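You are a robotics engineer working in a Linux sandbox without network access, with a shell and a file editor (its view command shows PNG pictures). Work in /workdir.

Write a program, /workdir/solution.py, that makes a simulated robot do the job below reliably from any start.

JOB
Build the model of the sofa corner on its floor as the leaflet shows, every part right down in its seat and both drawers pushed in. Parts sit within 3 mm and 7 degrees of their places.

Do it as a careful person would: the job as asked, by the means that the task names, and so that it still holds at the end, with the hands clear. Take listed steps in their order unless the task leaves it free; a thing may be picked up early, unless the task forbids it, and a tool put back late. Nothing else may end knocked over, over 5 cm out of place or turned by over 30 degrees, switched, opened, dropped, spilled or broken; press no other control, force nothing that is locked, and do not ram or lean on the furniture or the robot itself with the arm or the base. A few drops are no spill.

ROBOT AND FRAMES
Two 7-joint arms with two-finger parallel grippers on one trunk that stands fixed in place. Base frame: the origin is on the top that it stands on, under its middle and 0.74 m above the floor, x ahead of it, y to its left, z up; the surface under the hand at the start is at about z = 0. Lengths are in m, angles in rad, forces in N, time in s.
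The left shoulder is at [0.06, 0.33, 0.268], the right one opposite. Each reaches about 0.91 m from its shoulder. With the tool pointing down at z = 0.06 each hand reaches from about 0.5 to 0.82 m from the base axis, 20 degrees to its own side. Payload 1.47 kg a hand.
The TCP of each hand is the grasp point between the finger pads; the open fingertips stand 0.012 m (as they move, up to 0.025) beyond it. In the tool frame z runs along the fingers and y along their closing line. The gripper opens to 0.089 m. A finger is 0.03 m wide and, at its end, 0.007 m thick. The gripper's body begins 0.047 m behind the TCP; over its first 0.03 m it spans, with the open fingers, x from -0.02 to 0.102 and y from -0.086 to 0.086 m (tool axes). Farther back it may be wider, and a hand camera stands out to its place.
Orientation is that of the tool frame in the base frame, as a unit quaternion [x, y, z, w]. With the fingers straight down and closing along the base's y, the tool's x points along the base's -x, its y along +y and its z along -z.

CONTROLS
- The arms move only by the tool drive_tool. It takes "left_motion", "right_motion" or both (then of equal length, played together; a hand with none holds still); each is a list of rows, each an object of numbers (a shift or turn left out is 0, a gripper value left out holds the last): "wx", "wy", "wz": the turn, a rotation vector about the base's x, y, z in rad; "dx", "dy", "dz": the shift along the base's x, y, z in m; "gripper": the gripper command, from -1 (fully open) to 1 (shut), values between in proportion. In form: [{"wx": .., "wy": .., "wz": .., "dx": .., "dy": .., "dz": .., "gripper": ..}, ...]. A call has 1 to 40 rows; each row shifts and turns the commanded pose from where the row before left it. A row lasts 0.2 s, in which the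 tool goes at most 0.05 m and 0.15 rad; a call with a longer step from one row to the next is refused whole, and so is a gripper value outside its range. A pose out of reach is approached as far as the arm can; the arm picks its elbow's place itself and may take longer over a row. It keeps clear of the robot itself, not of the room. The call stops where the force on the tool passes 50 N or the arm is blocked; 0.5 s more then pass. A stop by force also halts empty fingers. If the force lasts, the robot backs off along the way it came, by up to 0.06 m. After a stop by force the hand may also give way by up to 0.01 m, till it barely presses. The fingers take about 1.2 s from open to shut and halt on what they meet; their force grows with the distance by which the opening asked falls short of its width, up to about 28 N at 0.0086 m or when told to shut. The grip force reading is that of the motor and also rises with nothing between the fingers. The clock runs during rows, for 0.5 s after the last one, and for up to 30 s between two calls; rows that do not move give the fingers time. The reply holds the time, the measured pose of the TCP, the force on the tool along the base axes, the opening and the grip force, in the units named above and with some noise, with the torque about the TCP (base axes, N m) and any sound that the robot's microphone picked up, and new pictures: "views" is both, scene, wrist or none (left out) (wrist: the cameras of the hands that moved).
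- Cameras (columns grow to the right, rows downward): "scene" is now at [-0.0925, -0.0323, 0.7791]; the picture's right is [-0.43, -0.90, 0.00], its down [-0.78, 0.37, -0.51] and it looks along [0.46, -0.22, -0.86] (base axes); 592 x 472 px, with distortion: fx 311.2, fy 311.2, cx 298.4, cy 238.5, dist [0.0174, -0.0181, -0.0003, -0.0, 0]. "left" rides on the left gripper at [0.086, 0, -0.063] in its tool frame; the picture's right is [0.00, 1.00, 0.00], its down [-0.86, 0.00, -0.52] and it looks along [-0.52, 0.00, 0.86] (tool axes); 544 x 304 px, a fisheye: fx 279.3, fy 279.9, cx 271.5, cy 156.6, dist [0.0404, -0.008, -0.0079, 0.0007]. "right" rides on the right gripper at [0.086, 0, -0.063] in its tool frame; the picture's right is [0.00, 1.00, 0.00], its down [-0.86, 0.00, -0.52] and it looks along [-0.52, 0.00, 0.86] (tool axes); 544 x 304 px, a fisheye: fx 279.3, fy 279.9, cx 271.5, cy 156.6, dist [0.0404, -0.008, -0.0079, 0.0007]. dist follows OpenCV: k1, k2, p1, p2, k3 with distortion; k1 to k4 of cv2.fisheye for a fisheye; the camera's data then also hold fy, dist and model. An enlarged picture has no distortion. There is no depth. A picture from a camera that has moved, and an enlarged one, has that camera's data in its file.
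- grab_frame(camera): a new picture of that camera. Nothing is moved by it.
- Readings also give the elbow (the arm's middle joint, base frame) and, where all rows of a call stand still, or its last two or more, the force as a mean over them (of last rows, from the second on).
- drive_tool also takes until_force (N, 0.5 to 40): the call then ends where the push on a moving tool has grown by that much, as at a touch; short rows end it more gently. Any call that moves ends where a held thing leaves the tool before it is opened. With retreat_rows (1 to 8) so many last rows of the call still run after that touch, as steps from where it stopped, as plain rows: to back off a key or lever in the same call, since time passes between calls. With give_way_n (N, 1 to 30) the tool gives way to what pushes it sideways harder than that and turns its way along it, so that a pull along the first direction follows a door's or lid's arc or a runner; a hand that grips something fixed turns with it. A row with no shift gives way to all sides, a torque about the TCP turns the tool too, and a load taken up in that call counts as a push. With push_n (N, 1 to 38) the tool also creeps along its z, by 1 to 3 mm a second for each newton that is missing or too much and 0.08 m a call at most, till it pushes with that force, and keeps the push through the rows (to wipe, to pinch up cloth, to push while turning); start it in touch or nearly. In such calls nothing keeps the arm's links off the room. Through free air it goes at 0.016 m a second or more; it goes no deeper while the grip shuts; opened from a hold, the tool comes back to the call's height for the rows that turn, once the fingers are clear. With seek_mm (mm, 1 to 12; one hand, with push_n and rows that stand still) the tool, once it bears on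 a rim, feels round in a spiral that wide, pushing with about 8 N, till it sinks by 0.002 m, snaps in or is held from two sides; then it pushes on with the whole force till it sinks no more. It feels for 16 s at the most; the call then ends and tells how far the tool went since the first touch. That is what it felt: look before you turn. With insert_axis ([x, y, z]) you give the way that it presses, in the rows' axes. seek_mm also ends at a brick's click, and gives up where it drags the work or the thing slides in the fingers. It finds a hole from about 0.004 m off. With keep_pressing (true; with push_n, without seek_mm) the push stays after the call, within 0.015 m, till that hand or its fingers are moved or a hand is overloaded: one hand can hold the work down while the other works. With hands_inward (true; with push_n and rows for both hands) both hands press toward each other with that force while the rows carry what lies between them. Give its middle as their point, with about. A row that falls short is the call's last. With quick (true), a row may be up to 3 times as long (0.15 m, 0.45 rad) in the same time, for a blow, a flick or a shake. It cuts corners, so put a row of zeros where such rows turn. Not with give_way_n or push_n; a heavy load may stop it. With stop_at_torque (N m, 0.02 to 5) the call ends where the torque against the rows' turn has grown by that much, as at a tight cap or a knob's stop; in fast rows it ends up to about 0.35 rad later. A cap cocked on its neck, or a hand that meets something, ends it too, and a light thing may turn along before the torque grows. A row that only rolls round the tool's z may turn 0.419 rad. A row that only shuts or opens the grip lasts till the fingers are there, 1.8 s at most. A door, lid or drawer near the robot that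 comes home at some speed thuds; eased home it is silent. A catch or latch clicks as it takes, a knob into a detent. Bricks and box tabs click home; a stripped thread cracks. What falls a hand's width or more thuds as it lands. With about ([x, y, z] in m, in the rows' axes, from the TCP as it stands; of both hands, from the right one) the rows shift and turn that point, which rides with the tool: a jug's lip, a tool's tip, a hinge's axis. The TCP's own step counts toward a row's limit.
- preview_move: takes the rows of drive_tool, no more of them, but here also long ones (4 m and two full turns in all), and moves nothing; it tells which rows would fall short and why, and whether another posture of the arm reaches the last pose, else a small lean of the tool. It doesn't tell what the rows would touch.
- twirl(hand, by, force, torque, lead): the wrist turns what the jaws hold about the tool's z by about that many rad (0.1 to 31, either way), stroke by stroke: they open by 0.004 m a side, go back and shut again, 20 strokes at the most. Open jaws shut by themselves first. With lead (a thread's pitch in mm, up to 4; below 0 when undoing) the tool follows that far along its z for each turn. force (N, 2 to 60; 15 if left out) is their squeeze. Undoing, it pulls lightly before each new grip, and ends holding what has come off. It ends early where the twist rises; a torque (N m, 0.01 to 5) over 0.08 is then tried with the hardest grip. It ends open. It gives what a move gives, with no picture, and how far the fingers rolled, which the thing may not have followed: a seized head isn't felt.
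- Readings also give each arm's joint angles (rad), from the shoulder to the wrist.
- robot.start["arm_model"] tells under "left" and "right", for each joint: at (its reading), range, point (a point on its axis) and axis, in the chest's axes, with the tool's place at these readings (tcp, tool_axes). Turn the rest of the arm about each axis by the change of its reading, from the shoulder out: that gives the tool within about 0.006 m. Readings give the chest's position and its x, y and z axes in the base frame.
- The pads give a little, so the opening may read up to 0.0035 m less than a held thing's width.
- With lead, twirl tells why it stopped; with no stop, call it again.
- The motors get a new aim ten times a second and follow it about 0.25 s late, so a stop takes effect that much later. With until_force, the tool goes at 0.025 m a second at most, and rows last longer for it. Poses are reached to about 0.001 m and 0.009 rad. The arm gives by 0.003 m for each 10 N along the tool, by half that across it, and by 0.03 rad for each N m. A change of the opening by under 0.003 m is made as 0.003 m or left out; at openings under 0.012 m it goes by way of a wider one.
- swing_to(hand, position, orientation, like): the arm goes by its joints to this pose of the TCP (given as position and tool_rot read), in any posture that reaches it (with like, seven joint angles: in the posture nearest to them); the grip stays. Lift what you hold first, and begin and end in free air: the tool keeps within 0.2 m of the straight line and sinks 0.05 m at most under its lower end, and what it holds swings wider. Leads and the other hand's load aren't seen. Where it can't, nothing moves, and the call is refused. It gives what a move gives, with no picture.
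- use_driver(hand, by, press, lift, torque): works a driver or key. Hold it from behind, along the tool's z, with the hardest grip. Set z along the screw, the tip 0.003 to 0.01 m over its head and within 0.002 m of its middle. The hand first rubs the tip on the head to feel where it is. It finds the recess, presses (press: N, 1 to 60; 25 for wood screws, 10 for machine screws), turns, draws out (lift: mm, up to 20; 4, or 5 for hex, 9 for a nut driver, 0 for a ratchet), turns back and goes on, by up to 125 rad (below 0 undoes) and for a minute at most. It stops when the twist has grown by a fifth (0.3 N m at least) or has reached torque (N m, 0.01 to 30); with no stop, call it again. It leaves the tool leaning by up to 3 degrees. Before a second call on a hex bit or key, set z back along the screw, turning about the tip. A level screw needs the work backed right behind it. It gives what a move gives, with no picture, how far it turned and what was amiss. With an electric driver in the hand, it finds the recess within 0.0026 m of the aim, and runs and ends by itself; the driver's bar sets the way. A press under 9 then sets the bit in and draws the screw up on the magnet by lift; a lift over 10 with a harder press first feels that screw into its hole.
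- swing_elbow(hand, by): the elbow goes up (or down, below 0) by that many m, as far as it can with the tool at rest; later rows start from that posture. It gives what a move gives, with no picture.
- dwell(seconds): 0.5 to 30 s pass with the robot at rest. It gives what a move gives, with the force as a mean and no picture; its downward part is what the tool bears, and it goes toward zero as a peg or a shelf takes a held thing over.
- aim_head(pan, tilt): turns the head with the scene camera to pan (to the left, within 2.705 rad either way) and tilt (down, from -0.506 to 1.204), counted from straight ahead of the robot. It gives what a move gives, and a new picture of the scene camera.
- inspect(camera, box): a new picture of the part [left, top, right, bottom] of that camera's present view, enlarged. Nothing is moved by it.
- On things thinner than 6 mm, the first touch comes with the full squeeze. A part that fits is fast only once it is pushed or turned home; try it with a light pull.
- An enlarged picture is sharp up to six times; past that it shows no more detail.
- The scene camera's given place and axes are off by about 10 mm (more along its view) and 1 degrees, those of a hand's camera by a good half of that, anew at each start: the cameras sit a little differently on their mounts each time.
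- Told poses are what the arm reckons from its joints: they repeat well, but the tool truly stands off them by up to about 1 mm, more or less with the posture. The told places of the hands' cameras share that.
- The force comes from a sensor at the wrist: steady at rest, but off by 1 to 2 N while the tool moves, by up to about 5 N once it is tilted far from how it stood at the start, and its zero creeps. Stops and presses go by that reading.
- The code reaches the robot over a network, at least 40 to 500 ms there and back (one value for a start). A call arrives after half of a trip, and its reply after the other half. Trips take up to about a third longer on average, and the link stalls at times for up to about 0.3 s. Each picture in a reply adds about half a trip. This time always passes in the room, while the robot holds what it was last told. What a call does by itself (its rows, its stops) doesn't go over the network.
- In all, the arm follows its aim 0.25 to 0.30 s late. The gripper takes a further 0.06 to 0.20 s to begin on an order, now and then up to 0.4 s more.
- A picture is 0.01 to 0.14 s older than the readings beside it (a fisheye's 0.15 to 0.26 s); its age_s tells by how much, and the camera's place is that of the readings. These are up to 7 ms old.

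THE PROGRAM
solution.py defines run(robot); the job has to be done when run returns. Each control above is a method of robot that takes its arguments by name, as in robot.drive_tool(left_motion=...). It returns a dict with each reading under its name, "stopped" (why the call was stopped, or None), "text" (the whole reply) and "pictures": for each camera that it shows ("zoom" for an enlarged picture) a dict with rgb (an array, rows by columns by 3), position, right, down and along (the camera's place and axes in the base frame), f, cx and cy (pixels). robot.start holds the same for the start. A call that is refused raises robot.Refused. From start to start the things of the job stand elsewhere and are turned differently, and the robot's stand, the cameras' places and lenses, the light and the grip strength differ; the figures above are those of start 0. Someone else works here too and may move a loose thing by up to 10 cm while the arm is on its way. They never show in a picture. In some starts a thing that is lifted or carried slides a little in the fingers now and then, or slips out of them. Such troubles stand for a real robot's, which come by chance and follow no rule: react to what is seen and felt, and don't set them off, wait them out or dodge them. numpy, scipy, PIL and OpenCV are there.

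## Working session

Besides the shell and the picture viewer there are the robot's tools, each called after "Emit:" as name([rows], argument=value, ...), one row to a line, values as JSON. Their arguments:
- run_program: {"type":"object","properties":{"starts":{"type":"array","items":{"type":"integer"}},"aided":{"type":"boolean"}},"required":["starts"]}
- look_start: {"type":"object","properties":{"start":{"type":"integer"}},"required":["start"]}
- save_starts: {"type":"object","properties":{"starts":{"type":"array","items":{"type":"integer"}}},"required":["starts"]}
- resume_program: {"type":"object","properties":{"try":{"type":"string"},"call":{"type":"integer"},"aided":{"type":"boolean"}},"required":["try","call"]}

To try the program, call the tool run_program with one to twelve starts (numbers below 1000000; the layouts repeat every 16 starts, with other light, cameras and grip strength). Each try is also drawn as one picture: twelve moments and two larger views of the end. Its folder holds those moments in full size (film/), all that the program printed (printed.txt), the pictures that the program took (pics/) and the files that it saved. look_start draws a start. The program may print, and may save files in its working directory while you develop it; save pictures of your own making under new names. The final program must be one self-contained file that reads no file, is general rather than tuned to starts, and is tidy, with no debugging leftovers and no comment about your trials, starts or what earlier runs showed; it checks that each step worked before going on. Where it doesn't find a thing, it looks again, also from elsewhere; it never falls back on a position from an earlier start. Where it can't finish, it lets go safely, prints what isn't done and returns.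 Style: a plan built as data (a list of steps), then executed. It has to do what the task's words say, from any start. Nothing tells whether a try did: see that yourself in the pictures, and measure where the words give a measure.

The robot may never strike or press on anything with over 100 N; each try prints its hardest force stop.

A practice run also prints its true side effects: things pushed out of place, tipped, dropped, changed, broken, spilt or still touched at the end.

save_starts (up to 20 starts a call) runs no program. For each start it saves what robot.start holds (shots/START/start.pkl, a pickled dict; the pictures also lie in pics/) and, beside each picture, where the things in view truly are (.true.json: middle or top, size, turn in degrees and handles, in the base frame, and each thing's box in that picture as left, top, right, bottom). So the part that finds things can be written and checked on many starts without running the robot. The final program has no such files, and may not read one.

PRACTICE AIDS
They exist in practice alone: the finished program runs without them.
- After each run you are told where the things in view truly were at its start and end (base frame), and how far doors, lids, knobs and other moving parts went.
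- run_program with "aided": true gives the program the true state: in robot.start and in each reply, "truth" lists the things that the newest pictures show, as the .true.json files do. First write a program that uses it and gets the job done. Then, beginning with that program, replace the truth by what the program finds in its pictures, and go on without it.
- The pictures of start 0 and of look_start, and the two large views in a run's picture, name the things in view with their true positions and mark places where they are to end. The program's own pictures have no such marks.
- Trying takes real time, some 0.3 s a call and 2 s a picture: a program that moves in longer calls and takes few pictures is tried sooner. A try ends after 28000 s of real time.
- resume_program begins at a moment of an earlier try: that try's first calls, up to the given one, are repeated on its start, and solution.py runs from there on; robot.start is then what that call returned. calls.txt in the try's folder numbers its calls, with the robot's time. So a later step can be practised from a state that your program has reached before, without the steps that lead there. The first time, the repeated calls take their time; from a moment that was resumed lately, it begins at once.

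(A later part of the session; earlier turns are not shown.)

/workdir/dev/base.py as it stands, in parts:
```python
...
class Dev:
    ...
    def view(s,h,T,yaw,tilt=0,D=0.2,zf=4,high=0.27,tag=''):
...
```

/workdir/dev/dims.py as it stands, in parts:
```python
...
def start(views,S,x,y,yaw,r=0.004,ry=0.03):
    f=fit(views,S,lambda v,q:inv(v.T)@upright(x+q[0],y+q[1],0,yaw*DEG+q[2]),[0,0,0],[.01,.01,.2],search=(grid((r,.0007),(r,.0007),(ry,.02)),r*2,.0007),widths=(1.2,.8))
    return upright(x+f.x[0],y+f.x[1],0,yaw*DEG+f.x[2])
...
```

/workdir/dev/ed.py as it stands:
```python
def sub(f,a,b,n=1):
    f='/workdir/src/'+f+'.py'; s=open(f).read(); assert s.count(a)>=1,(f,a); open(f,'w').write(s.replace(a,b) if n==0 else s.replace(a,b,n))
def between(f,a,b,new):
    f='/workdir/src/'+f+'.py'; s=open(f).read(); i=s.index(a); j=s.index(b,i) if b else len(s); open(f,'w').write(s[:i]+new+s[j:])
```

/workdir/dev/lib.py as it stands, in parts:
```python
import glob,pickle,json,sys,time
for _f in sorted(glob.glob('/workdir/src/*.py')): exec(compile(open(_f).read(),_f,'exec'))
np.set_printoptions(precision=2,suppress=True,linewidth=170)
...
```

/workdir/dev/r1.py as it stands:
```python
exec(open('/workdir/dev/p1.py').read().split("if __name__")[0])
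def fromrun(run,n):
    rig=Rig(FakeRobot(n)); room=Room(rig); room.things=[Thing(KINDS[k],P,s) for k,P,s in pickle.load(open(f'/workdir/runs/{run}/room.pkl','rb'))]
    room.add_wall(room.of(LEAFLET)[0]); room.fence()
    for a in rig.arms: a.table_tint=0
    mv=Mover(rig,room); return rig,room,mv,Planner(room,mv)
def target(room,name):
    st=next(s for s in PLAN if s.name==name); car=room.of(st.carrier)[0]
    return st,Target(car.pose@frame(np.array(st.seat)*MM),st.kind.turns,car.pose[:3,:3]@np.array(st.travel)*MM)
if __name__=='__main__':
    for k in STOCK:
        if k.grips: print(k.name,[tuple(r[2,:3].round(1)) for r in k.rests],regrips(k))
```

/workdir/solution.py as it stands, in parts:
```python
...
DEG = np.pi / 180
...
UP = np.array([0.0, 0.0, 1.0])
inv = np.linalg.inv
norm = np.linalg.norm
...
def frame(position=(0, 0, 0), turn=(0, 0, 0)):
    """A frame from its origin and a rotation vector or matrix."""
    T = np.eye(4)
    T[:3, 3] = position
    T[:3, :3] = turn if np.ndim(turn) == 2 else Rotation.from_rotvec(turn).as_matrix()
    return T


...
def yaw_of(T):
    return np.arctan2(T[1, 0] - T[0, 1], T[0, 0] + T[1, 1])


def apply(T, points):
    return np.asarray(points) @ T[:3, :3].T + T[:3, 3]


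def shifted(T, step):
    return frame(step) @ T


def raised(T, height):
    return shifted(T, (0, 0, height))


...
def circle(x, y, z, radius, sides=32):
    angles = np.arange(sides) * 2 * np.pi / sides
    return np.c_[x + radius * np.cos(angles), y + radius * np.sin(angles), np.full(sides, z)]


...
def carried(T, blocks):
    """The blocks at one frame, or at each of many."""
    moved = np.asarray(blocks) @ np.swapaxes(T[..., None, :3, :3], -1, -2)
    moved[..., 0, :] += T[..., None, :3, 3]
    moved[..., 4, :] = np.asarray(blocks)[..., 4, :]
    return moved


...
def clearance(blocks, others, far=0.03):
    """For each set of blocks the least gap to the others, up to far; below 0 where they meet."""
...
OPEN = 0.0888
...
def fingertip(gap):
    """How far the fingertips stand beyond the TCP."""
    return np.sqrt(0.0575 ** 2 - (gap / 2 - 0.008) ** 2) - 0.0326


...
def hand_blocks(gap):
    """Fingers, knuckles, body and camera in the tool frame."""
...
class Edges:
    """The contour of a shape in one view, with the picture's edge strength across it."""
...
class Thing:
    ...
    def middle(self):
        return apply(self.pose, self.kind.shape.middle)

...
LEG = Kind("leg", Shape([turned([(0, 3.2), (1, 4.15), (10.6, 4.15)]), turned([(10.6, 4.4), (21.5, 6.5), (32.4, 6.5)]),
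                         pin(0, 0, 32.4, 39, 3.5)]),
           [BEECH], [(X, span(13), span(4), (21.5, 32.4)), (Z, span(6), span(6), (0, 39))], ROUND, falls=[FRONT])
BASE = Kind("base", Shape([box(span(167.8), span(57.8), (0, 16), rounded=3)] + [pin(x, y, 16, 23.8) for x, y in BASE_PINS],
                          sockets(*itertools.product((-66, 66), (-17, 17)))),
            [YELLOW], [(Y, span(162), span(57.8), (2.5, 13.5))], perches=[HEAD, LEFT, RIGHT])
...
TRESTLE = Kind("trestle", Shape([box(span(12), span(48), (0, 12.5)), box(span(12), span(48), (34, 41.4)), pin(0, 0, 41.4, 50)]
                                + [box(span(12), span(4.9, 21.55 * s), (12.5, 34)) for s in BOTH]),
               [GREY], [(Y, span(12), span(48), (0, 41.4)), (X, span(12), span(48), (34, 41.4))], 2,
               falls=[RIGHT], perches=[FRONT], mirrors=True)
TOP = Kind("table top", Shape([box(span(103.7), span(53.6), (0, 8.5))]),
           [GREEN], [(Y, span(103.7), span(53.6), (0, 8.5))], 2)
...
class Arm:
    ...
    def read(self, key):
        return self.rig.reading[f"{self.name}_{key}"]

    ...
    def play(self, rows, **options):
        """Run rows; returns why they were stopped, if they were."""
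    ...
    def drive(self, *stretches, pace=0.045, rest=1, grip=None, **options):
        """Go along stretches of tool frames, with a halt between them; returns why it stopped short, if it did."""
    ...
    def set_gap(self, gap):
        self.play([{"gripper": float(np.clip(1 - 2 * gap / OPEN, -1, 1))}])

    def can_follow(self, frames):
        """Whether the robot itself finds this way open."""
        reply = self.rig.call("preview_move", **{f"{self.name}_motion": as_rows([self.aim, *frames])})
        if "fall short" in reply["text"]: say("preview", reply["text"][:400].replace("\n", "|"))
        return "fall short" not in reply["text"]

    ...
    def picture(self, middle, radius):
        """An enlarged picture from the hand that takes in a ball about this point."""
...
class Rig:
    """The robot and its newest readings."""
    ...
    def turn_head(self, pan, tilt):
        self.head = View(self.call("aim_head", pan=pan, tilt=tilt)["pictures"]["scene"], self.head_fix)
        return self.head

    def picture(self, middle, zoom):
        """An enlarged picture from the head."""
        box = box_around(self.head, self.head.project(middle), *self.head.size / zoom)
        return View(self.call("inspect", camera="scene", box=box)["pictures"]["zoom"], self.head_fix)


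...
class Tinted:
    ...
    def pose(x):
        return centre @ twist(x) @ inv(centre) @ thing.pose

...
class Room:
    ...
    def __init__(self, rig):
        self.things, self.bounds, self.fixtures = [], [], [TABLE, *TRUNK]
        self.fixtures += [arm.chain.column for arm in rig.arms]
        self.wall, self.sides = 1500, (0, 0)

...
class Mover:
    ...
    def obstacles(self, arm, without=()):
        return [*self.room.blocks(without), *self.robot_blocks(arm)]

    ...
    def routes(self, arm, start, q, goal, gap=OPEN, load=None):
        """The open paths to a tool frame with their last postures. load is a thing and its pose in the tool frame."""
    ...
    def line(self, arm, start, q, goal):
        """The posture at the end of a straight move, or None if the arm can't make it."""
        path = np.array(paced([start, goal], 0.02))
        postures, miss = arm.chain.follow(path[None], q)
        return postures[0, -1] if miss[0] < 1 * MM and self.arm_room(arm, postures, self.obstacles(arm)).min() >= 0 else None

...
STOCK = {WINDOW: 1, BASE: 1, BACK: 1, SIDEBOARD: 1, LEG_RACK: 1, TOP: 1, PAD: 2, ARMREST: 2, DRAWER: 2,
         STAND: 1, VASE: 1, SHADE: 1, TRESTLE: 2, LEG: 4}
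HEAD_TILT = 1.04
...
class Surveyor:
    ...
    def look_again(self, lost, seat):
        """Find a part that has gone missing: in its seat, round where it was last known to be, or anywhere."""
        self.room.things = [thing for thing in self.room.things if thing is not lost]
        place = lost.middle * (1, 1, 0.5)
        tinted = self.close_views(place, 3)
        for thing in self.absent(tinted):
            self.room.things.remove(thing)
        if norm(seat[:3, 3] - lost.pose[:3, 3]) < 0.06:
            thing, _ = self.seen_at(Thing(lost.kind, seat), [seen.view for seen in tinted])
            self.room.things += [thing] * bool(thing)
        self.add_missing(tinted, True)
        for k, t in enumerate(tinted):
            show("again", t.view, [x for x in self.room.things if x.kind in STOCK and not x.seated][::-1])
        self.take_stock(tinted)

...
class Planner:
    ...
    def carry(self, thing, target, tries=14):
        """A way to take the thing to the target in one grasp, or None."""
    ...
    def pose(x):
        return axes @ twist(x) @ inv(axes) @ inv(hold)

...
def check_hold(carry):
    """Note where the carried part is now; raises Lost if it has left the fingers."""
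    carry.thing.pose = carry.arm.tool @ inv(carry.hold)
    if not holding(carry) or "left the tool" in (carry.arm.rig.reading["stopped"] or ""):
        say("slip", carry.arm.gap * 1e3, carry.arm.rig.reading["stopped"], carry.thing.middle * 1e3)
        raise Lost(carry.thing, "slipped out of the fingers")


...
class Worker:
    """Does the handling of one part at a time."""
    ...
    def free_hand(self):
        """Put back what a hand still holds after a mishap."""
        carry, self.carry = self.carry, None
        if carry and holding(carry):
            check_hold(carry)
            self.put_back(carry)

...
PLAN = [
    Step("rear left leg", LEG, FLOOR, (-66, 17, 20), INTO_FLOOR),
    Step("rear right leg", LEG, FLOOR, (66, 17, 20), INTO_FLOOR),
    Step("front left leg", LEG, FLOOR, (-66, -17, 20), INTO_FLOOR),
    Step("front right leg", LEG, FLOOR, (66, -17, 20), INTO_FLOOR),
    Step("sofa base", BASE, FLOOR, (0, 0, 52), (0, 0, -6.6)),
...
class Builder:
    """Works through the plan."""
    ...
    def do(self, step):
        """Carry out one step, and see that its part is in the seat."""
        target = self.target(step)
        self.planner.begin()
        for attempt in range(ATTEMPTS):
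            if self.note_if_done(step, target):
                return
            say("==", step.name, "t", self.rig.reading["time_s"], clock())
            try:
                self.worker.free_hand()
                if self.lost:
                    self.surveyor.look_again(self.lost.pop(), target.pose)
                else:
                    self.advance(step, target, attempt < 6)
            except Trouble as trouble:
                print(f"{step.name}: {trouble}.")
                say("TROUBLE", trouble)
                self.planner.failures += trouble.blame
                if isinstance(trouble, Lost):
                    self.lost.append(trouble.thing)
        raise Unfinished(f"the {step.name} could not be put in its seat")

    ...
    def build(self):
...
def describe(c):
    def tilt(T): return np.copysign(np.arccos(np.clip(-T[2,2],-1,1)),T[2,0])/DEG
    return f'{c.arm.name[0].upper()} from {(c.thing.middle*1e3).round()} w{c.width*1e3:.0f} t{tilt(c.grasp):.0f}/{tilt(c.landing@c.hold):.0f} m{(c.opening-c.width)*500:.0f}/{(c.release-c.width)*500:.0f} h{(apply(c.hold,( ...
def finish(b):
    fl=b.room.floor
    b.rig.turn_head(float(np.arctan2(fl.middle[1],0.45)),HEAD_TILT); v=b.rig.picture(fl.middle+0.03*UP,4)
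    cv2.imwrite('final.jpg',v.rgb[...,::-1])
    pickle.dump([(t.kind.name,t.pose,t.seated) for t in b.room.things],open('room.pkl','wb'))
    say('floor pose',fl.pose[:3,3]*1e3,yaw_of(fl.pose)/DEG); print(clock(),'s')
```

View /workdir/pics/m.png

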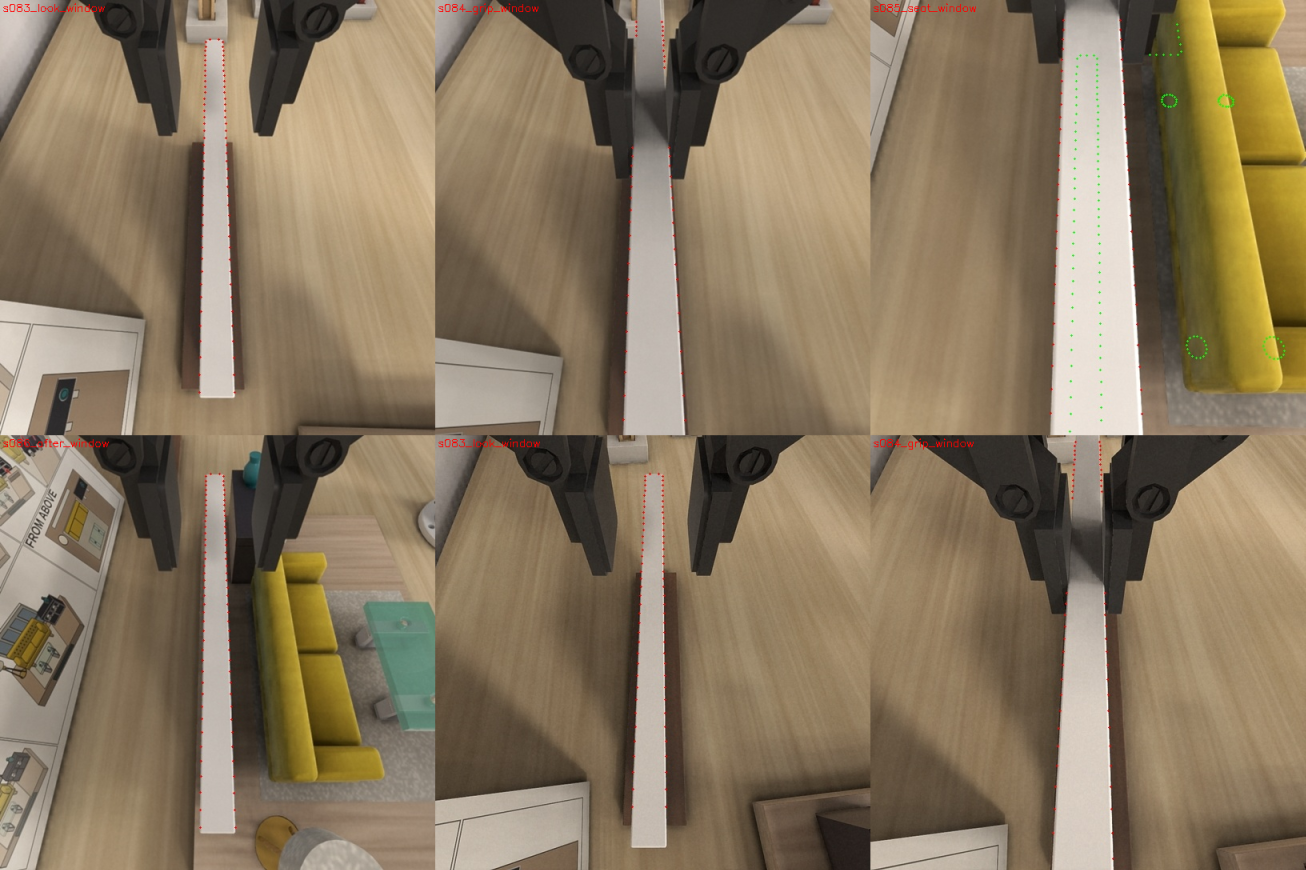

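View /workdir/runs/029_start15/film.png

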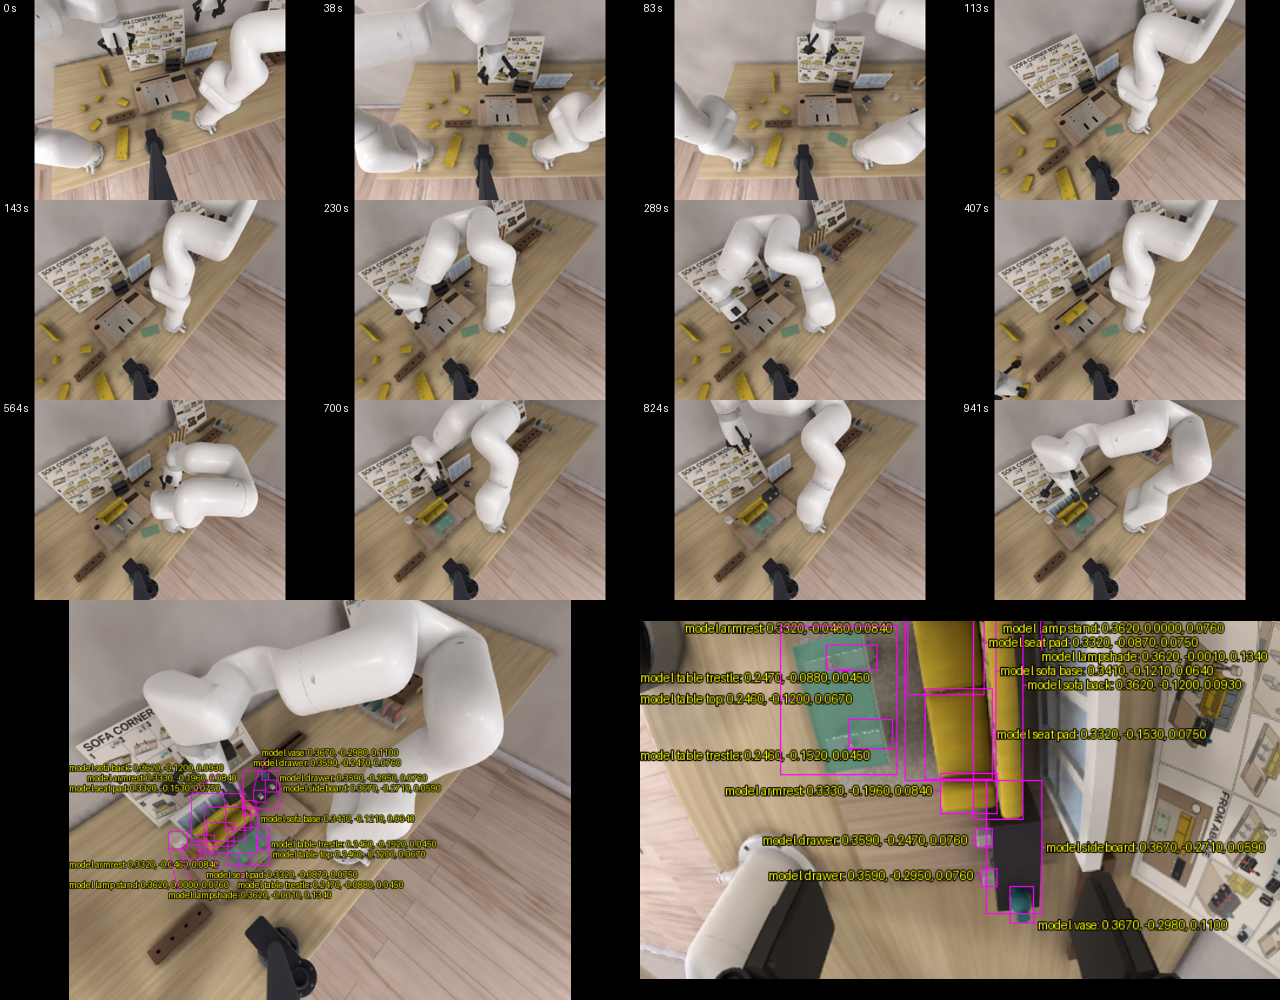

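```bash
cd /workdir; ls dev; cat dev/x8.py 2>/dev/null | head -40; grep -n "== window" runs/029_start15/log.txt; awk '$2>865 && $2<885' runs/029_start15/calls.txt | head -30
```

```text
base.py
build.py
chk.py
d2.py
data.py
dims.py
ed.py
floorfit.pkl
floorfit2.pkl
floorfit3.pkl
gn.py
kin.py
lib.py
mkset.py
mont.py
p1.py
p2.py
p3.py
p4.py
p5.py
pm.py
prev_out.pkl
probe_rows.pkl
q1.py
q10.py
q2.py
q3.py
q4.py
q5.py
q6.py
q7.py
q8.py
q9.py
r1.py
r2.py
r3.py
r4.py
r5.py
r6.py
r7.py
r8.py
s1.py
s10.py
s11.py
s12.py
s13.py
s14.py
s15.py
s2.py
s3.py
s4.py
s5.py
s6.py
s7.py
s8.py
s9.py
set
sh.py
stat.py
t1.py
t10.py
t11.py
t12.py
t2.py
t3.py
t3b.py
t4.py
t5.py
t6.py
t7.py
t8.py
t9.py
u1.py
u2.py
u3.py
u4.py
u5.py
u6.py
vis.py
x1.py
x2.py
x3.py
x4.py
x5.py
x6.py
x7.py
x8.py
x9.py
def say(*a): pass
def run(robot):
    import pickle
    rd=[robot.start]
    def tool():
        r=rd[0]; return frame(r["right_position"],Rotation.from_quat(r["right_tool_rot"]).as_matrix())
    def go(T,pace=0.04,g=None,**o):
        rows=as_rows(paced([tool(),T],pace))+[{}]
        if g is not None: rows[0]={**rows[0],"gripper":1-2*g/OPEN}
        rd[0]=robot.drive_tool(right_motion=rows[:40],**o); return rd[0]["stopped"]
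    def grip(g): rd[0]=robot.drive_tool(right_motion=[{"gripper":1-2*g/OPEN}])
    def P(x,y,z,yaw=0): return frame((x*MM,y*MM,z*MM),(upright(0,0,0,yaw*DEG)@frame(turn=(np.pi,0,0)))[:3,:3])
    go(P(333,-169,140,15)); go(P(333,-169,140,-90)); go(P(333,-169,40,-90),0.01); grip(0); go(P(333,-169,80,-90)); go(P(330,-470,80,-90)); go(P(330,-470,40,-90),0.01); grip(0.04)
    go(P(330,-470,140,-90)); go(P(300,-220,140,0)); grip(0)
    for yaw,x0s in ((0,(10,17,24,31,38,46)),(180,(10,24,38,-50,-57,-64,-71))):
        go(P(330,-220,140,yaw*0.6)); go(P(330,-220,140,yaw))
        for x0 in x0s:
            X=346-x0 if yaw==0 else 386+x0
            if X>400: continue
            out=[]
            for z in (28,36,42,47,53):
                go(P(X,-190,z,yaw)); s=go(P(X,-146,z,yaw),0.002,until_force=2.0); p=tool()[:3,3]/MM
                out.append(f"z{p[2]-97.4:.0f}:{-122-p[1]:.1f}{'' if s else '-'}")
                go(P(X,-190,z,yaw))
            print(yaw,f"x {x0}..{x0+40}",*out)
    go(P(330,-220,140,180)); grip(0.036)
    robot.aim_head(pan=-0.3,tilt=1.0)
    for k,(yaw,tilt) in enumerate(((180,0),(120,0.6),(180,0.8),(240,0.6))):
        T=P(330,-60,330,yaw); T=frame(T[:3,3],Rotation.from_rotvec((0,tilt,0)).as_matrix()@T[:3,:3]); go(P(330,-100,330,yaw)); go(T)
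        v=View(robot.grab_frame(camera="scene")["pictures"]["scene"]); c=v.project(apply(tool(),(0.02,0,-0.06)))
        pic=robot.inspect(camera="scene",box=box_around(v,c,150,120))["pictures"]["zoom"]; v=View(pic); im=pic["rgb"][...,::-1].copy()
        cv2.imwrite(f"h{k}.jpg",im)
216:== window t 851.70 629
587 865.1 s inspect
588 865.3 s preview_move
589 869.4 s drive_tool
590 869.5 s inspect
591 871.1 s drive_tool
592 874.4 s drive_tool
593 876.0 s drive_tool
594 877.1 s drive_tool
595 878.4 s drive_tool
596 878.4 s inspect
597 878.7 s preview_move
598 880.0 s drive_tool
599 882.8 s swing_to
600 883.0 s preview_move
```

```bash
cd /workdir; cat > dev/x7.py <<'E'
import pickle,time,base64,zlib
LOG=[]
np.set_printoptions(precision=2,suppress=True,linewidth=170)
OUT=open('log.txt','w')
def say(*a):
    OUT.write(' '.join(f'{x:.2f}' if isinstance(x,float) else str(x) for x in a)+'\n'); OUT.flush()
SHOTS=[0]; TRUTH=[None]; BUILDER=[None]
def show(tag,view,things):
    im=view.rgb[...,::-1].copy()
    for t in things:
        e=Edges(view,t.kind.shape,inv(view.T)@t.pose,0.001)
        for p,k in zip(e.pixels,e.kind): cv2.circle(im,tuple(map(int,np.round(p))),1,[(0,0,255),(255,0,0),(0,255,0)][k],-1)
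    SHOTS[0]+=1; name=f's{SHOTS[0]:03d}_{tag}_{things[0].kind.name.replace(" ","") if things else ""}'
    cv2.imwrite(name+'.jpg',im[::-1,::-1])
    pickle.dump(dict(view=dict({n:x for n,x in view.__dict__.items() if n not in('cover','_smooth')},cover=[([s.corners for s in sh.solids],P) for sh,P in view.cover]),
        things=[(t.kind.name,t.pose) for t in things],room=[(t.kind.name,t.pose) for t in ROOM[0].things],state=state_of(BUILDER[0])),open(name+'.pkl','wb'))
ROOM=[None]
T0=time.time()
def clock(): return round(time.time()-T0)
def describe(c):
    def tilt(T): return np.copysign(np.arccos(np.clip(-T[2,2],-1,1)),T[2,0])/DEG
    return f'{c.arm.name[0].upper()} from {(c.thing.middle*1e3).round()} w{c.width*1e3:.0f} t{tilt(c.grasp):.0f}/{tilt(c.landing@c.hold):.0f} m{(c.opening-c.width)*500:.0f}/{(c.release-c.width)*500:.0f} h{(apply(c.hold,(0,0,fingertip(c.width)))*1e3).round().astype(int).tolist()} so{norm(c.standoff)*1e3:.0f}'
def finish(b):
    fl=b.room.floor
    b.rig.turn_head(float(np.arctan2(fl.middle[1],0.45)),HEAD_TILT); v=b.rig.picture(fl.middle+0.03*UP,4)
    cv2.imwrite('final.jpg',v.rgb[...,::-1])
    pickle.dump([(t.kind.name,t.pose,t.seated) for t in b.room.things],open('room.pkl','wb'))
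    say('floor pose',fl.pose[:3,3]*1e3,yaw_of(fl.pose)/DEG); print(clock(),'s')
def state_of(b):
    R=b.room
    return dict(things=[(t.kind.name,t.pose,t.seated,t.doubt,t.fallen) for t in R.things],fixtures=R.fixtures,bounds=R.bounds,wall=R.wall,sides=R.sides,
        done={n:R.things.index(t) for n,t in b.done.items() if t in R.things},lost=[R.things.index(t) for t in b.lost if t in R.things],
        arms=[(a.fix,a.table_tint,a.offsets[:40],a.mount,a.parked) for a in b.rig.arms],head=(b.rig.head_fix,b.rig.table_tint),time=b.rig.reading['time_s'],truth=TRUTH[0])
def restore(b,s):
    kinds={k.name:k for k in list(globals().values()) if isinstance(k,Kind)}; R=b.room
    R.things[:]=[Thing(kinds[k],*more) for k,*more in s['things']]
    R.fixtures,R.bounds,R.wall,R.sides=s['fixtures'],s['bounds'],s['wall'],s['sides']
    b.done={n:R.things[i] for n,i in s['done'].items()}; b.lost=[R.things[i] for i in s['lost']]
    for a,x in zip(b.rig.arms,s['arms']): a.fix,a.table_tint,a.offsets,a.mount,a.parked=x
    b.rig.head_fix,b.rig.table_tint=s['head']
def mark(b,step):
    BUILDER[0]=b; t=b.rig.reading['time_s']
    say('==',step.name,'t',t,clock())
    if b.worker.carry is None: pickle.dump(state_of(b),open(f'state_{t:.1f}.pkl','wb'))
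_call=Rig.call
def call(self,control,**a):
    r=_call(self,control,**a)
    if r.get('truth'): TRUTH[0]=r['truth']
    return r
Rig.call=call
_ready=Builder.get_ready
def get_ready(self):
    BUILDER[0]=self
    if 'STATE' in globals(): restore(self,pickle.loads(zlib.decompress(base64.b64decode(STATE))))
    else: _ready(self)
Builder.get_ready=get_ready
E
cat > dev/x10.py <<'E'
# deliberate drops
DROPS=dict(p=0.4,window=0.0,rng=None,done=set())
_bring=Worker.bring
def bring(self,carry):
    b=BUILDER[0]; arm=carry.arm; step=CURRENT[0]
    if DROPS['rng'] is None: DROPS['rng']=np.random.default_rng(int(b.rig.robot.start['pictures']['scene']['rgb'].sum()))
    rng=DROPS['rng']; p=DROPS.get(carry.thing.kind.name,DROPS['p'])
    if step in DROPS['done'] or rng.random()>p:
        DROPS['done'].add(step); return _bring(self,carry)
    DROPS['done'].add(step)
    load=(carry.thing,inv(carry.hold)); goal=shifted(carry.landing,carry.standoff)@carry.hold
    path=next((p for p,_ in self.mover.routes(arm,arm.aim,arm.q,goal,carry.width,load)[:6] if arm.can_follow(p[1:])),None)
    if path is None: return _bring(self,carry)
    if rng.random()<0.4:
        k=int(rng.integers(10,30)); arm.drive(path[:7],path[6:k],rest=0); how=f'across {k}'
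    else:
        arm.drive(raised(arm.aim,rng.uniform(0.06,0.11)),rest=0); how='lift'
    obst=self.mover.obstacles(arm,[carry.thing])
    for _ in range(8):
        a=rng.uniform(0,6.28); ang=rng.uniform(0.1,0.7)
        T=frame(arm.aim[:3,3],Rotation.from_rotvec(ang*np.array([np.cos(a),np.sin(a),0])).as_matrix()@arm.aim[:3,:3])
        if clearance(carried(T,hand_blocks(OPEN)),obst)>0.012 and clearance(carried(T@load[1],carry.thing.kind.bulk),obst)>0.004 and self.mover.line(arm,arm.aim,arm.q,T) is not None and arm.can_follow([T]):
            arm.drive(T,rest=0); how+=f' tilt {ang/DEG:.0f}'; break
    arm.set_gap(min(carry.width+0.03,OPEN)); arm.play([{}]*3)
    say('DROP',carry.thing.kind.name,how); print('DROP',step,how)
    check_hold(carry)
Worker.bring=bring
CURRENT=[None]
_do=Builder.do
def do(self,step):
    CURRENT[0]=step.name
    needs={BASE:[LEG],TOP:[TRESTLE]}.get(step.kind,[])+[step.carrier]
    if any(s.kind in needs and s.name not in self.done for s in PLAN): return
    try: _do(self,step)
    except Unfinished as e:
        print('GAVE UP',step.name,e); say('GAVEUP',step.name,e); self.lost.clear()
        try: self.worker.free_hand()
        except Trouble: pass
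Builder.do=do
ROUNDS=1
E
cat > dev/build.py <<'E'
# usage: build.py [extra files or state pickles...]  -> solution.py = src/*.py + extras
import sys,glob,base64,zlib
txt=''.join(open(f).read() for f in sorted(glob.glob('/workdir/src/*.py')))
for f in sys.argv[1:]:
    if f.endswith('.pkl'):
        txt+='\n\nSTATE='+repr(base64.b64encode(zlib.compress(open(f,'rb').read())))+'\n'
        t=f.split('state_')[1][:-4]; print('call',[l.split()[0] for l in open(f.split('state_')[0]+'calls.txt') if l.split()[1]==t])
    elif '=' in f: txt+='\n'+f+'\n'
    else: txt+='\n\n'+open(f).read()
open('/workdir/solution.py','w').write(txt); print(len(txt.splitlines()),'lines')
E
python - <<'E'
exec(open('/workdir/dev/ed.py').read())
sub('k_plan','say("==", step.name, "t", self.rig.reading["time_s"], clock())','mark(self, step)')
sub('h_survey','''        for k, t in enumerate(tinted):
            show("again", t.view, [x for x in self.room.things if x.kind in STOCK and not x.seated][::-1])
''','''        for k, t in enumerate(tinted):
            show("again" + lost.kind.name.replace(" ", ""), t.view, [x for x in self.room.things if x.kind in STOCK and not x.seated][::-1])
''')
E
python dev/build.py dev/x7.py dev/x10.py; python -c "
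import runpy,os
os.chdir('/tmp'); runpy.run_path('/workdir/solution.py')"; python -m pyflakes solution.py 2>&1 | head; cat dev/chk.py | head -20; timeout 500 python dev/r7.py 0 6 2>&1 | cut -c1-200
```

```text
2446 lines
python3.13: No module named pyflakes
# compare survey2.pkl rooms with truth
exec(open('/workdir/dev/data.py').read())
KINDS={k.name:k for k in list(globals().values()) if isinstance(k,Kind)}
def latest(n,name='survey2.pkl'): return sorted(glob.glob(f'/workdir/runs/*_start{n}/{name}'))[-1]
def truth(n):
    if n!=9: return dataset(n)['things']
    things=[]
    for f in glob.glob(f'/workdir/shots/{n}/pics/*.true.json'):
        for t in json.load(open(f))['things']:
            if t['name'] in NAMES and not any(x.kind is NAMES[t['name']] and norm(x.pose[:2,3]-t['centre'][:2])<0.008 for x in things):
                th=Thing(NAMES[t['name']],upright(*t['centre'][:2],max(0,t['foot_top_z'][0]),t['yaw']*DEG)); th.tilt=t['tilt']; things.append(th)
    return things
def compare(n,things):
    T=truth(n); bad=[]; errs=[]
    for t in T:
        c=[x for x in things if x.kind is t.kind]
        if not c: bad.append(f'{t.kind.name} missing'); continue
        x=min(c,key=lambda x:norm(x.middle[:2]-t.pose[:2,3])); d=norm(x.middle[:2]-t.pose[:2,3])*1e3
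        dy=0 if t.kind.turns==ROUND else wrap((yaw_of(x.pose)-yaw_of(t.pose))*t.kind.turns)/t.kind.turns/DEG
        errs.append(d)
0 13 table top rest 0 [94, -155, 4] OK 1 1s carry
1 7 right armrest rest 4 [276, 334, 16] OK 2 12s detour carry
2 13 sofa base rest 0 [288, 127, 12] OK 1 0s carry
3 12 rear right leg rest 0 [288, -11, 50] OK 1 3s carry
4 11 left drawer rest 0 [299, -357, 40] OK 2 5s detour carry
5 10 sideboard rest 2 [161, -559, 20] OK 2 14s detour carry
```

```bash
cd /workdir; cat > dev/names.py <<'E'
import ast,builtins,dis,types,re
src=open('/workdir/solution.py').read(); code=compile(src,'s','exec')
defined=set(dir(builtins)); used=set()
def walk(c,top):
    for i in dis.get_instructions(c):
        if i.opname in('STORE_NAME','STORE_GLOBAL'): defined.add(i.argval)
        if i.opname in('LOAD_GLOBAL','LOAD_NAME'): used.add(i.argval)
    for k in c.co_consts:
        if isinstance(k,types.CodeType): walk(k,False)
walk(code,True)
print('undefined',used-defined-{'__annotations__'})
tree=ast.parse(src); attrs={n.attr for n in ast.walk(tree) if isinstance(n,ast.Attribute)}
print('unused',[n for n in sorted(defined-set(dir(builtins))) if n not in used and n not in attrs and not n.startswith('__')])
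E
python dev/names.py
```

```text
undefined {'STATE'}
unused ['run']
```

Emit:
run_program(starts=[0,4,13,14], aided=true)

```text
start 0: the program ran to its end; ended at 4245 s after 3045 calls; force stops 0; side effects: none; picture: runs/030_start0/film.png
truly, at the start (base frame, m): model sofa leg middle [0.103, -0.178, 0.02], turned -41.0 degrees; model sofa leg middle [0.363, -0.011, 0.02], turned -155.0 degrees; model sofa leg middle [0.365, 0.296, 0.02], turned -65.0 degrees; model sofa leg middle [0.581, 0.06, 0.02], turned -95.0 degrees; model sofa base middle [0.294, 0.036, 0.012], turned -88.0 degrees; model seat pad middle [0.435, 0.094, 0.007], turned -94.0 degrees; model armrest middle [0.161, 0.176, 0.016], turned -69.0 degrees; model seat pad middle [0.44, 0.01, 0.007], turned -35.0 degrees; model armrest middle [0.265, 0.18, 0.016], turned -81.0 degrees; model sofa back middle [0.452, -0.23, 0.025], turned -90.0 degrees; model table trestle middle [0.134, -0.47, 0.025], turned -86.0 degrees; model table trestle middle [0.209, -0.496, 0.025], turned -58.0 degrees; model table top middle [0.13, -0.715, 0.005], turned -74.0 degrees; model lamp stand middle [0.374, -0.65, 0.056], turned 41.0 degrees; model lampshade middle [0.143, -0.549, 0.014], turned 105.0 degrees; model sideboard middle [0.328, -0.55, 0.039], turned 128.0 degrees
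truly, at the end (base frame, m): model sofa leg middle [0.324, -0.286, 0.039], turned -180.0 degrees; model sofa leg middle [0.324, -0.154, 0.039], turned -124.0 degrees; model sofa leg middle [0.358, -0.154, 0.039], turned -109.0 degrees; model sofa leg middle [0.358, -0.285, 0.039], turned -125.0 degrees; model sofa base middle [0.341, -0.219, 0.064], turned -90.0 degrees; model seat pad middle [0.333, -0.187, 0.075], turned -90.0 degrees; model armrest middle [0.333, -0.294, 0.084], turned 90.0 degrees; model seat pad middle [0.333, -0.253, 0.075], turned -90.0 degrees; model armrest middle [0.334, -0.144, 0.084], turned -91.0 degrees; model sofa back middle [0.363, -0.219, 0.093], turned -90.0 degrees; model table trestle middle [0.247, -0.252, 0.045], turned 90.0 degrees; model table trestle middle [0.246, -0.188, 0.045], turned 90.0 degrees; model table top middle [0.247, -0.219, 0.067], turned 90.0 degrees; model lamp stand middle [0.456, -0.307, 0.038], turned 90.0 degrees; model lampshade middle [0.143, -0.549, 0.014], turned 105.0 degrees; model sideboard middle [0.367, -0.371, 0.059], turned -90.0 degrees
left 5 [0.12 0.36 0.3  0.2  0.26]
right 5 [0.59 0.23 0.21 0.18 0.99]
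DROP front left leg lift tilt 23
front left leg: the leg slipped out of the fingers.
DROP front right leg across 14 tilt 26
front right leg: the leg slipped out of the fingers.
DROP right seat pad lift tilt 28
right seat pad: the pad slipped out of the fingers.
DROP right armrest lift tilt 16
right armrest: the armrest slipped out of the fingers.
DROP table top across 11 tilt 37
table top: the table top slipped out of the fingers.
DROP lamp stand across 24 tilt 22
lamp stand: the lamp stand slipped out of the fingers.
lamp stand: the lamp stand is not where it was seen.
GAVE UP lamp stand no lamp stand is to be seen
DROP right drawer lift tilt 23
right drawer: the drawer slipped out of the fingers.
right drawer: the drawer is not where it was seen.
right drawer: the drawer has been moved.
right drawer: the drawer can't be taken as it was seen.
right drawer: the drawer is not where it was seen.
right drawer: the drawer is not where it was seen.
right drawer: the drawer can't be taken as it was seen.
right drawer: the drawer can't be taken as it was seen.
right drawer: the drawer is not where it was seen.
right drawer: the drawer can't be taken as it was seen.
GAVE UP right drawer the right drawer could not be put in its seat
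window: the right hand can't seat the window that way.
window: the right hand can't seat the window that way.
window: the right hand can't seat the window that way.
2527 s
Not done: lamp stand, lampshade, right drawer.

start 4: the program ran to its end; ended at 2680 s after 1590 calls; force stops 0; side effects: none; picture: runs/030_start4/film.png
truly, at the start (base frame, m): model sofa leg middle [0.425, 0.297, 0.02], turned 161.0 degrees; model sofa leg middle [0.332, 0.465, 0.02], turned -76.0 degrees; model sofa leg middle [0.435, 0.361, 0.02], turned -34.0 degrees; model sofa leg middle [0.161, 0.322, 0.02], turned -122.0 degrees; model sofa base middle [0.318, 0.351, 0.012], turned -103.0 degrees; model seat pad middle [0.206, 0.516, 0.007], turned 77.0 degrees; model armrest middle [0.29, 0.507, 0.016], turned 122.0 degrees; model seat pad middle [0.133, 0.204, 0.007], turned -151.0 degrees; model armrest middle [0.473, 0.117, 0.016], turned 160.0 degrees; model sofa back middle [0.508, 0.452, 0.025], turned 88.0 degrees; model table trestle middle [0.153, -0.095, 0.025], turned -75.0 degrees; model table trestle middle [0.208, -0.25, 0.025], turned -94.0 degrees; model table top middle [0.069, -0.144, 0.005], turned 99.0 degrees; model lamp stand middle [0.234, -0.205, 0.056], turned -166.0 degrees; model lampshade middle [0.361, -0.447, 0.014], turned -4.0 degrees; model sideboard middle [0.477, -0.032, 0.039], turned 89.0 degrees
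truly, at the end (base frame, m): model sofa leg middle [0.357, 0.014, 0.039], turned 116.0 degrees; model sofa leg middle [0.324, 0.014, 0.039], turned -150.0 degrees; model sofa leg middle [0.358, 0.146, 0.039], turned -66.0 degrees; model sofa leg middle [0.324, 0.146, 0.039], turned 85.0 degrees; model sofa base middle [0.341, 0.079, 0.064], turned -90.0 degrees; model seat pad middle [0.334, 0.112, 0.075], turned 90.0 degrees; model armrest middle [0.334, 0.155, 0.084], turned 90.0 degrees; model seat pad middle [0.333, 0.046, 0.075], turned -90.0 degrees; model armrest middle [0.432, 0.033, 0.016], turned 8.0 degrees; model sofa back middle [0.363, 0.079, 0.093], turned -90.0 degrees; model table trestle middle [0.246, 0.112, 0.045], turned -91.0 degrees; model table trestle middle [0.247, 0.048, 0.045], turned -90.0 degrees; model table top middle [0.247, 0.079, 0.067], turned -90.0 degrees; model lamp stand middle [0.362, 0.2, 0.076], turned -121.0 degrees; model lampshade middle [0.219, -0.543, 0.017], turned 147.0 degrees; model sideboard middle [0.366, -0.073, 0.059], turned -90.0 degrees
right 6 [0.16 0.26 0.41 0.19 0.2  0.27]
left 4 [0.18 0.22 0.49 0.26]
DROP rear left leg across 26 tilt 30
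rear left leg: the leg slipped out of the fingers.
DROP rear right leg across 15 tilt 18
rear right leg: the leg slipped out of the fingers.
DROP left armrest across 21 tilt 36
left armrest: the armrest slipped out of the fingers.
right armrest: the armrest can't be taken as it was seen.
right armrest: the armrest can't be taken as it was seen.
right armrest: the armrest can't be taken as it was seen.
right armrest: the armrest can't be taken as it was seen.
right armrest: the armrest can't be taken as it was seen.
right armrest: the armrest can't be taken as it was seen.
right armrest: the armrest can't be taken as it was seen.
right armrest: the armrest can't be taken as it was seen.
right armrest: the armrest can't be taken as it was seen.
right armrest: the armrest can't be taken as it was seen.
GAVE UP right armrest the right armrest could not be put in its seat
table top: the left hand can't reach the table top that way.
DROP lampshade lift tilt 28
lampshade: the lampshade slipped out of the fingers.
GAVE UP lampshade no lampshade is to be seen
DROP sideboard lift tilt 25
sideboard: the sideboard slipped out of the fingers.
DROP right drawer lift tilt 24
right drawer: the drawer slipped out of the fingers.
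1695 s
Not done: right armrest, lampshade.

start 13: the program ran to its end; ended at 2507 s after 1611 calls; force stops 0; side effects: none; picture: runs/030_start13/film.png
truly, at the start (base frame, m): model sofa leg middle [0.169, 0.246, 0.02], turned -1.0 degrees; model sofa leg middle [0.128, -0.073, 0.02], turned -149.0 degrees; model sofa leg middle [0.495, 0.206, 0.02], turned -6.0 degrees; model sofa leg middle [0.125, 0.243, 0.02], turned 15.0 degrees; model sofa base middle [0.298, 0.151, 0.012], turned -87.0 degrees; model seat pad middle [0.384, 0.115, 0.007], turned -89.0 degrees; model armrest middle [0.032, 0.19, 0.016], turned -77.0 degrees; model seat pad middle [0.431, 0.406, 0.007], turned 78.0 degrees; model armrest middle [0.511, 0.097, 0.016], turned 77.0 degrees; model sofa back middle [0.447, 0.17, 0.025], turned -96.0 degrees; model table trestle middle [0.325, -0.379, 0.025], turned -68.0 degrees; model table trestle middle [0.215, -0.424, 0.025], turned -98.0 degrees; model table top middle [0.111, -0.168, 0.005], turned 177.0 degrees; model lamp stand middle [0.591, -0.51, 0.056], turned 115.0 degrees; model lampshade middle [0.531, -0.482, 0.014], turned -154.0 degrees; model sideboard middle [0.16, -0.562, 0.039], turned 94.0 degrees
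truly, at the end (base frame, m): model sofa leg middle [0.324, -0.185, 0.04], turned 105.0 degrees; model sofa leg middle [0.36, -0.186, 0.04], turned 165.0 degrees; model sofa leg middle [0.325, -0.053, 0.04], turned -15.0 degrees; model sofa leg middle [0.36, -0.054, 0.04], turned 75.0 degrees; model sofa base middle [0.348, -0.12, 0.067], turned -90.0 degrees; model seat pad middle [0.343, -0.088, 0.079], turned -90.0 degrees; model armrest middle [0.344, -0.045, 0.088], turned -90.0 degrees; model seat pad middle [0.343, -0.153, 0.079], turned 89.0 degrees; model armrest middle [0.345, -0.195, 0.088], turned -90.0 degrees; model sofa back middle [0.382, -0.12, 0.091], turned -90.0 degrees; model table trestle middle [0.246, -0.152, 0.045], turned 90.0 degrees; model table trestle middle [0.246, -0.088, 0.045], turned -90.0 degrees; model table top middle [0.247, -0.119, 0.067], turned 90.0 degrees; model lamp stand middle [0.362, 0.0, 0.076], turned -155.0 degrees; model lampshade middle [0.363, 0.0, 0.134], turned 32.0 degrees; model sideboard middle [0.367, -0.271, 0.059], turned -90.0 degrees
left 5 [0.44 0.24 0.3  0.28 0.27]
right 5 [0.89 0.73 0.42 0.54 0.41]
DROP front right leg across 24 tilt 37
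front right leg: the leg slipped out of the fingers.
DROP sofa base lift tilt 13
sofa base: the base slipped out of the fingers.
DROP left seat pad lift tilt 20
left seat pad: the pad slipped out of the fingers.
left seat pad: the pad has been moved.
DROP left armrest across 24 tilt 20
left armrest: the armrest slipped out of the fingers.
DROP right armrest lift tilt 34
right armrest: the armrest slipped out of the fingers.
right armrest: the left hand can't seat the armrest that way.
DROP left trestle lift tilt 34
left trestle: the trestle slipped out of the fingers.
DROP lampshade lift tilt 18
lampshade: the lampshade slipped out of the fingers.
lampshade: the lampshade has been moved.
lampshade: the lampshade is not where it was seen.
DROP vase lift tilt 13
vase: the vase slipped out of the fingers.
vase: the vase is not where it was seen.
DROP right drawer lift tilt 21
right drawer: the drawer slipped out of the fingers.
GAVE UP right drawer no drawer is to be seen
sofa back: it is no longer in its seat.
left armrest: it is no longer in its seat.
sofa base: it is no longer in its seat.
left seat pad: it is no longer in its seat.
right seat pad: it is no longer in its seat.
right armrest: it is no longer in its seat.
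1558 s
Not done: sofa base, left seat pad, right seat pad, sofa back, left armrest, right armrest, right drawer.

start 14: the program ran to its end; ended at 4867 s after 3028 calls; force stops 1, the hardest at 57 N; side effects: none; picture: runs/030_start14/film.png
truly, at the start (base frame, m): model sofa leg middle [0.478, -0.164, 0.02], turned -134.0 degrees; model sofa leg middle [0.24, 0.171, 0.02], turned -30.0 degrees; model sofa leg middle [0.016, -0.125, 0.02], turned -117.0 degrees; model sofa leg middle [0.117, 0.175, 0.02], turned -114.0 degrees; model sofa base middle [0.319, 0.091, 0.012], turned 95.0 degrees; model seat pad middle [0.164, 0.239, 0.007], turned -59.0 degrees; model armrest middle [0.386, 0.189, 0.016], turned 178.0 degrees; model seat pad middle [0.108, 0.075, 0.007], turned 175.0 degrees; model armrest middle [0.481, -0.099, 0.016], turned -157.0 degrees; model sofa back middle [0.464, 0.111, 0.025], turned 5.0 degrees; model table trestle middle [0.151, -0.412, 0.025], turned -103.0 degrees; model table trestle middle [0.311, -0.543, 0.025], turned -91.0 degrees; model table top middle [0.121, -0.626, 0.005], turned -47.0 degrees; model lamp stand middle [0.38, -0.482, 0.056], turned -46.0 degrees; model lampshade middle [0.289, -0.783, 0.014], turned -41.0 degrees; model sideboard middle [0.335, -0.593, 0.039], turned -6.0 degrees
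truly, at the end (base frame, m): model sofa leg middle [0.323, -0.285, 0.04], turned -75.0 degrees; model sofa leg middle [0.357, -0.286, 0.04], turned -91.0 degrees; model sofa leg middle [0.522, 0.225, 0.006], turned -120.0 degrees; model sofa leg middle [0.355, -0.156, 0.04], turned -164.0 degrees; model sofa base middle [0.319, 0.091, 0.012], turned 95.0 degrees; model seat pad middle [0.164, 0.239, 0.007], turned -59.0 degrees; model armrest middle [0.386, 0.189, 0.016], turned 178.0 degrees; model seat pad middle [0.108, 0.075, 0.007], turned 175.0 degrees; model armrest middle [0.481, -0.099, 0.016], turned -157.0 degrees; model sofa back middle [0.464, 0.111, 0.025], turned 5.0 degrees; model table trestle middle [0.246, -0.252, 0.045], turned -90.0 degrees; model table trestle middle [0.246, -0.188, 0.045], turned -90.0 degrees; model table top middle [0.246, -0.22, 0.067], turned 90.0 degrees; model lamp stand middle [0.38, -0.147, 0.037], turned 19.0 degrees; model lampshade middle [0.289, -0.783, 0.014], turned -41.0 degrees; model sideboard middle [0.367, -0.372, 0.059], turned -90.0 degrees
left 5 [0.14 0.3  0.12 0.17 0.14]
right 6 [0.19 0.24 0.44 0.11 0.26 0.23]
DROP rear right leg across 27 tilt 12
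rear right leg: the leg slipped out of the fingers.
DROP front left leg lift tilt 9
front left leg: the leg slipped out of the fingers.
front left leg: the leg is not to be seen in its seat.
front left leg: the leg is not to be seen in its seat.
front left leg: the leg is not to be seen in its seat.
front left leg: the leg is not where it was seen.
front left leg: the leg is not where it was seen.
front left leg: the leg is not where it was seen.
front left leg: the leg is not where it was seen.
On the way with the leg: the left arm was stopped: stopped in row 3 (left hand): the held thing left the tool; the commanded pose is now the measured one.
front left leg: the leg slipped out of the fingers.
GAVE UP front left leg the front left leg could not be put in its seat
DROP front right leg lift tilt 17
front right leg: the leg slipped out of the fingers.
front right leg: the leg is not to be seen in its seat.
DROP lamp stand lift tilt 39
lamp stand: the lamp stand slipped out of the fingers.
lamp stand: the lamp stand is not to be seen in its seat.
GAVE UP lamp stand no lamp stand is to be seen
DROP right drawer across 25 tilt 17
right drawer: the drawer slipped out of the fingers.
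window: the window is not where it was seen.
window: the window has been moved.
window: the window is not where it was seen.
window: the window is not where it was seen.
window: the window is not where it was seen.
window: the window is not where it was seen.
window: the window is not where it was seen.
window: the window is not where it was seen.
window: the window is not where it was seen.
rear left leg: it is no longer in its seat.
2869 s
Not done: rear left leg, front left leg, sofa base, left seat pad, right seat pad, sofa back, left armrest, right armrest, lamp stand, lampshade.
```

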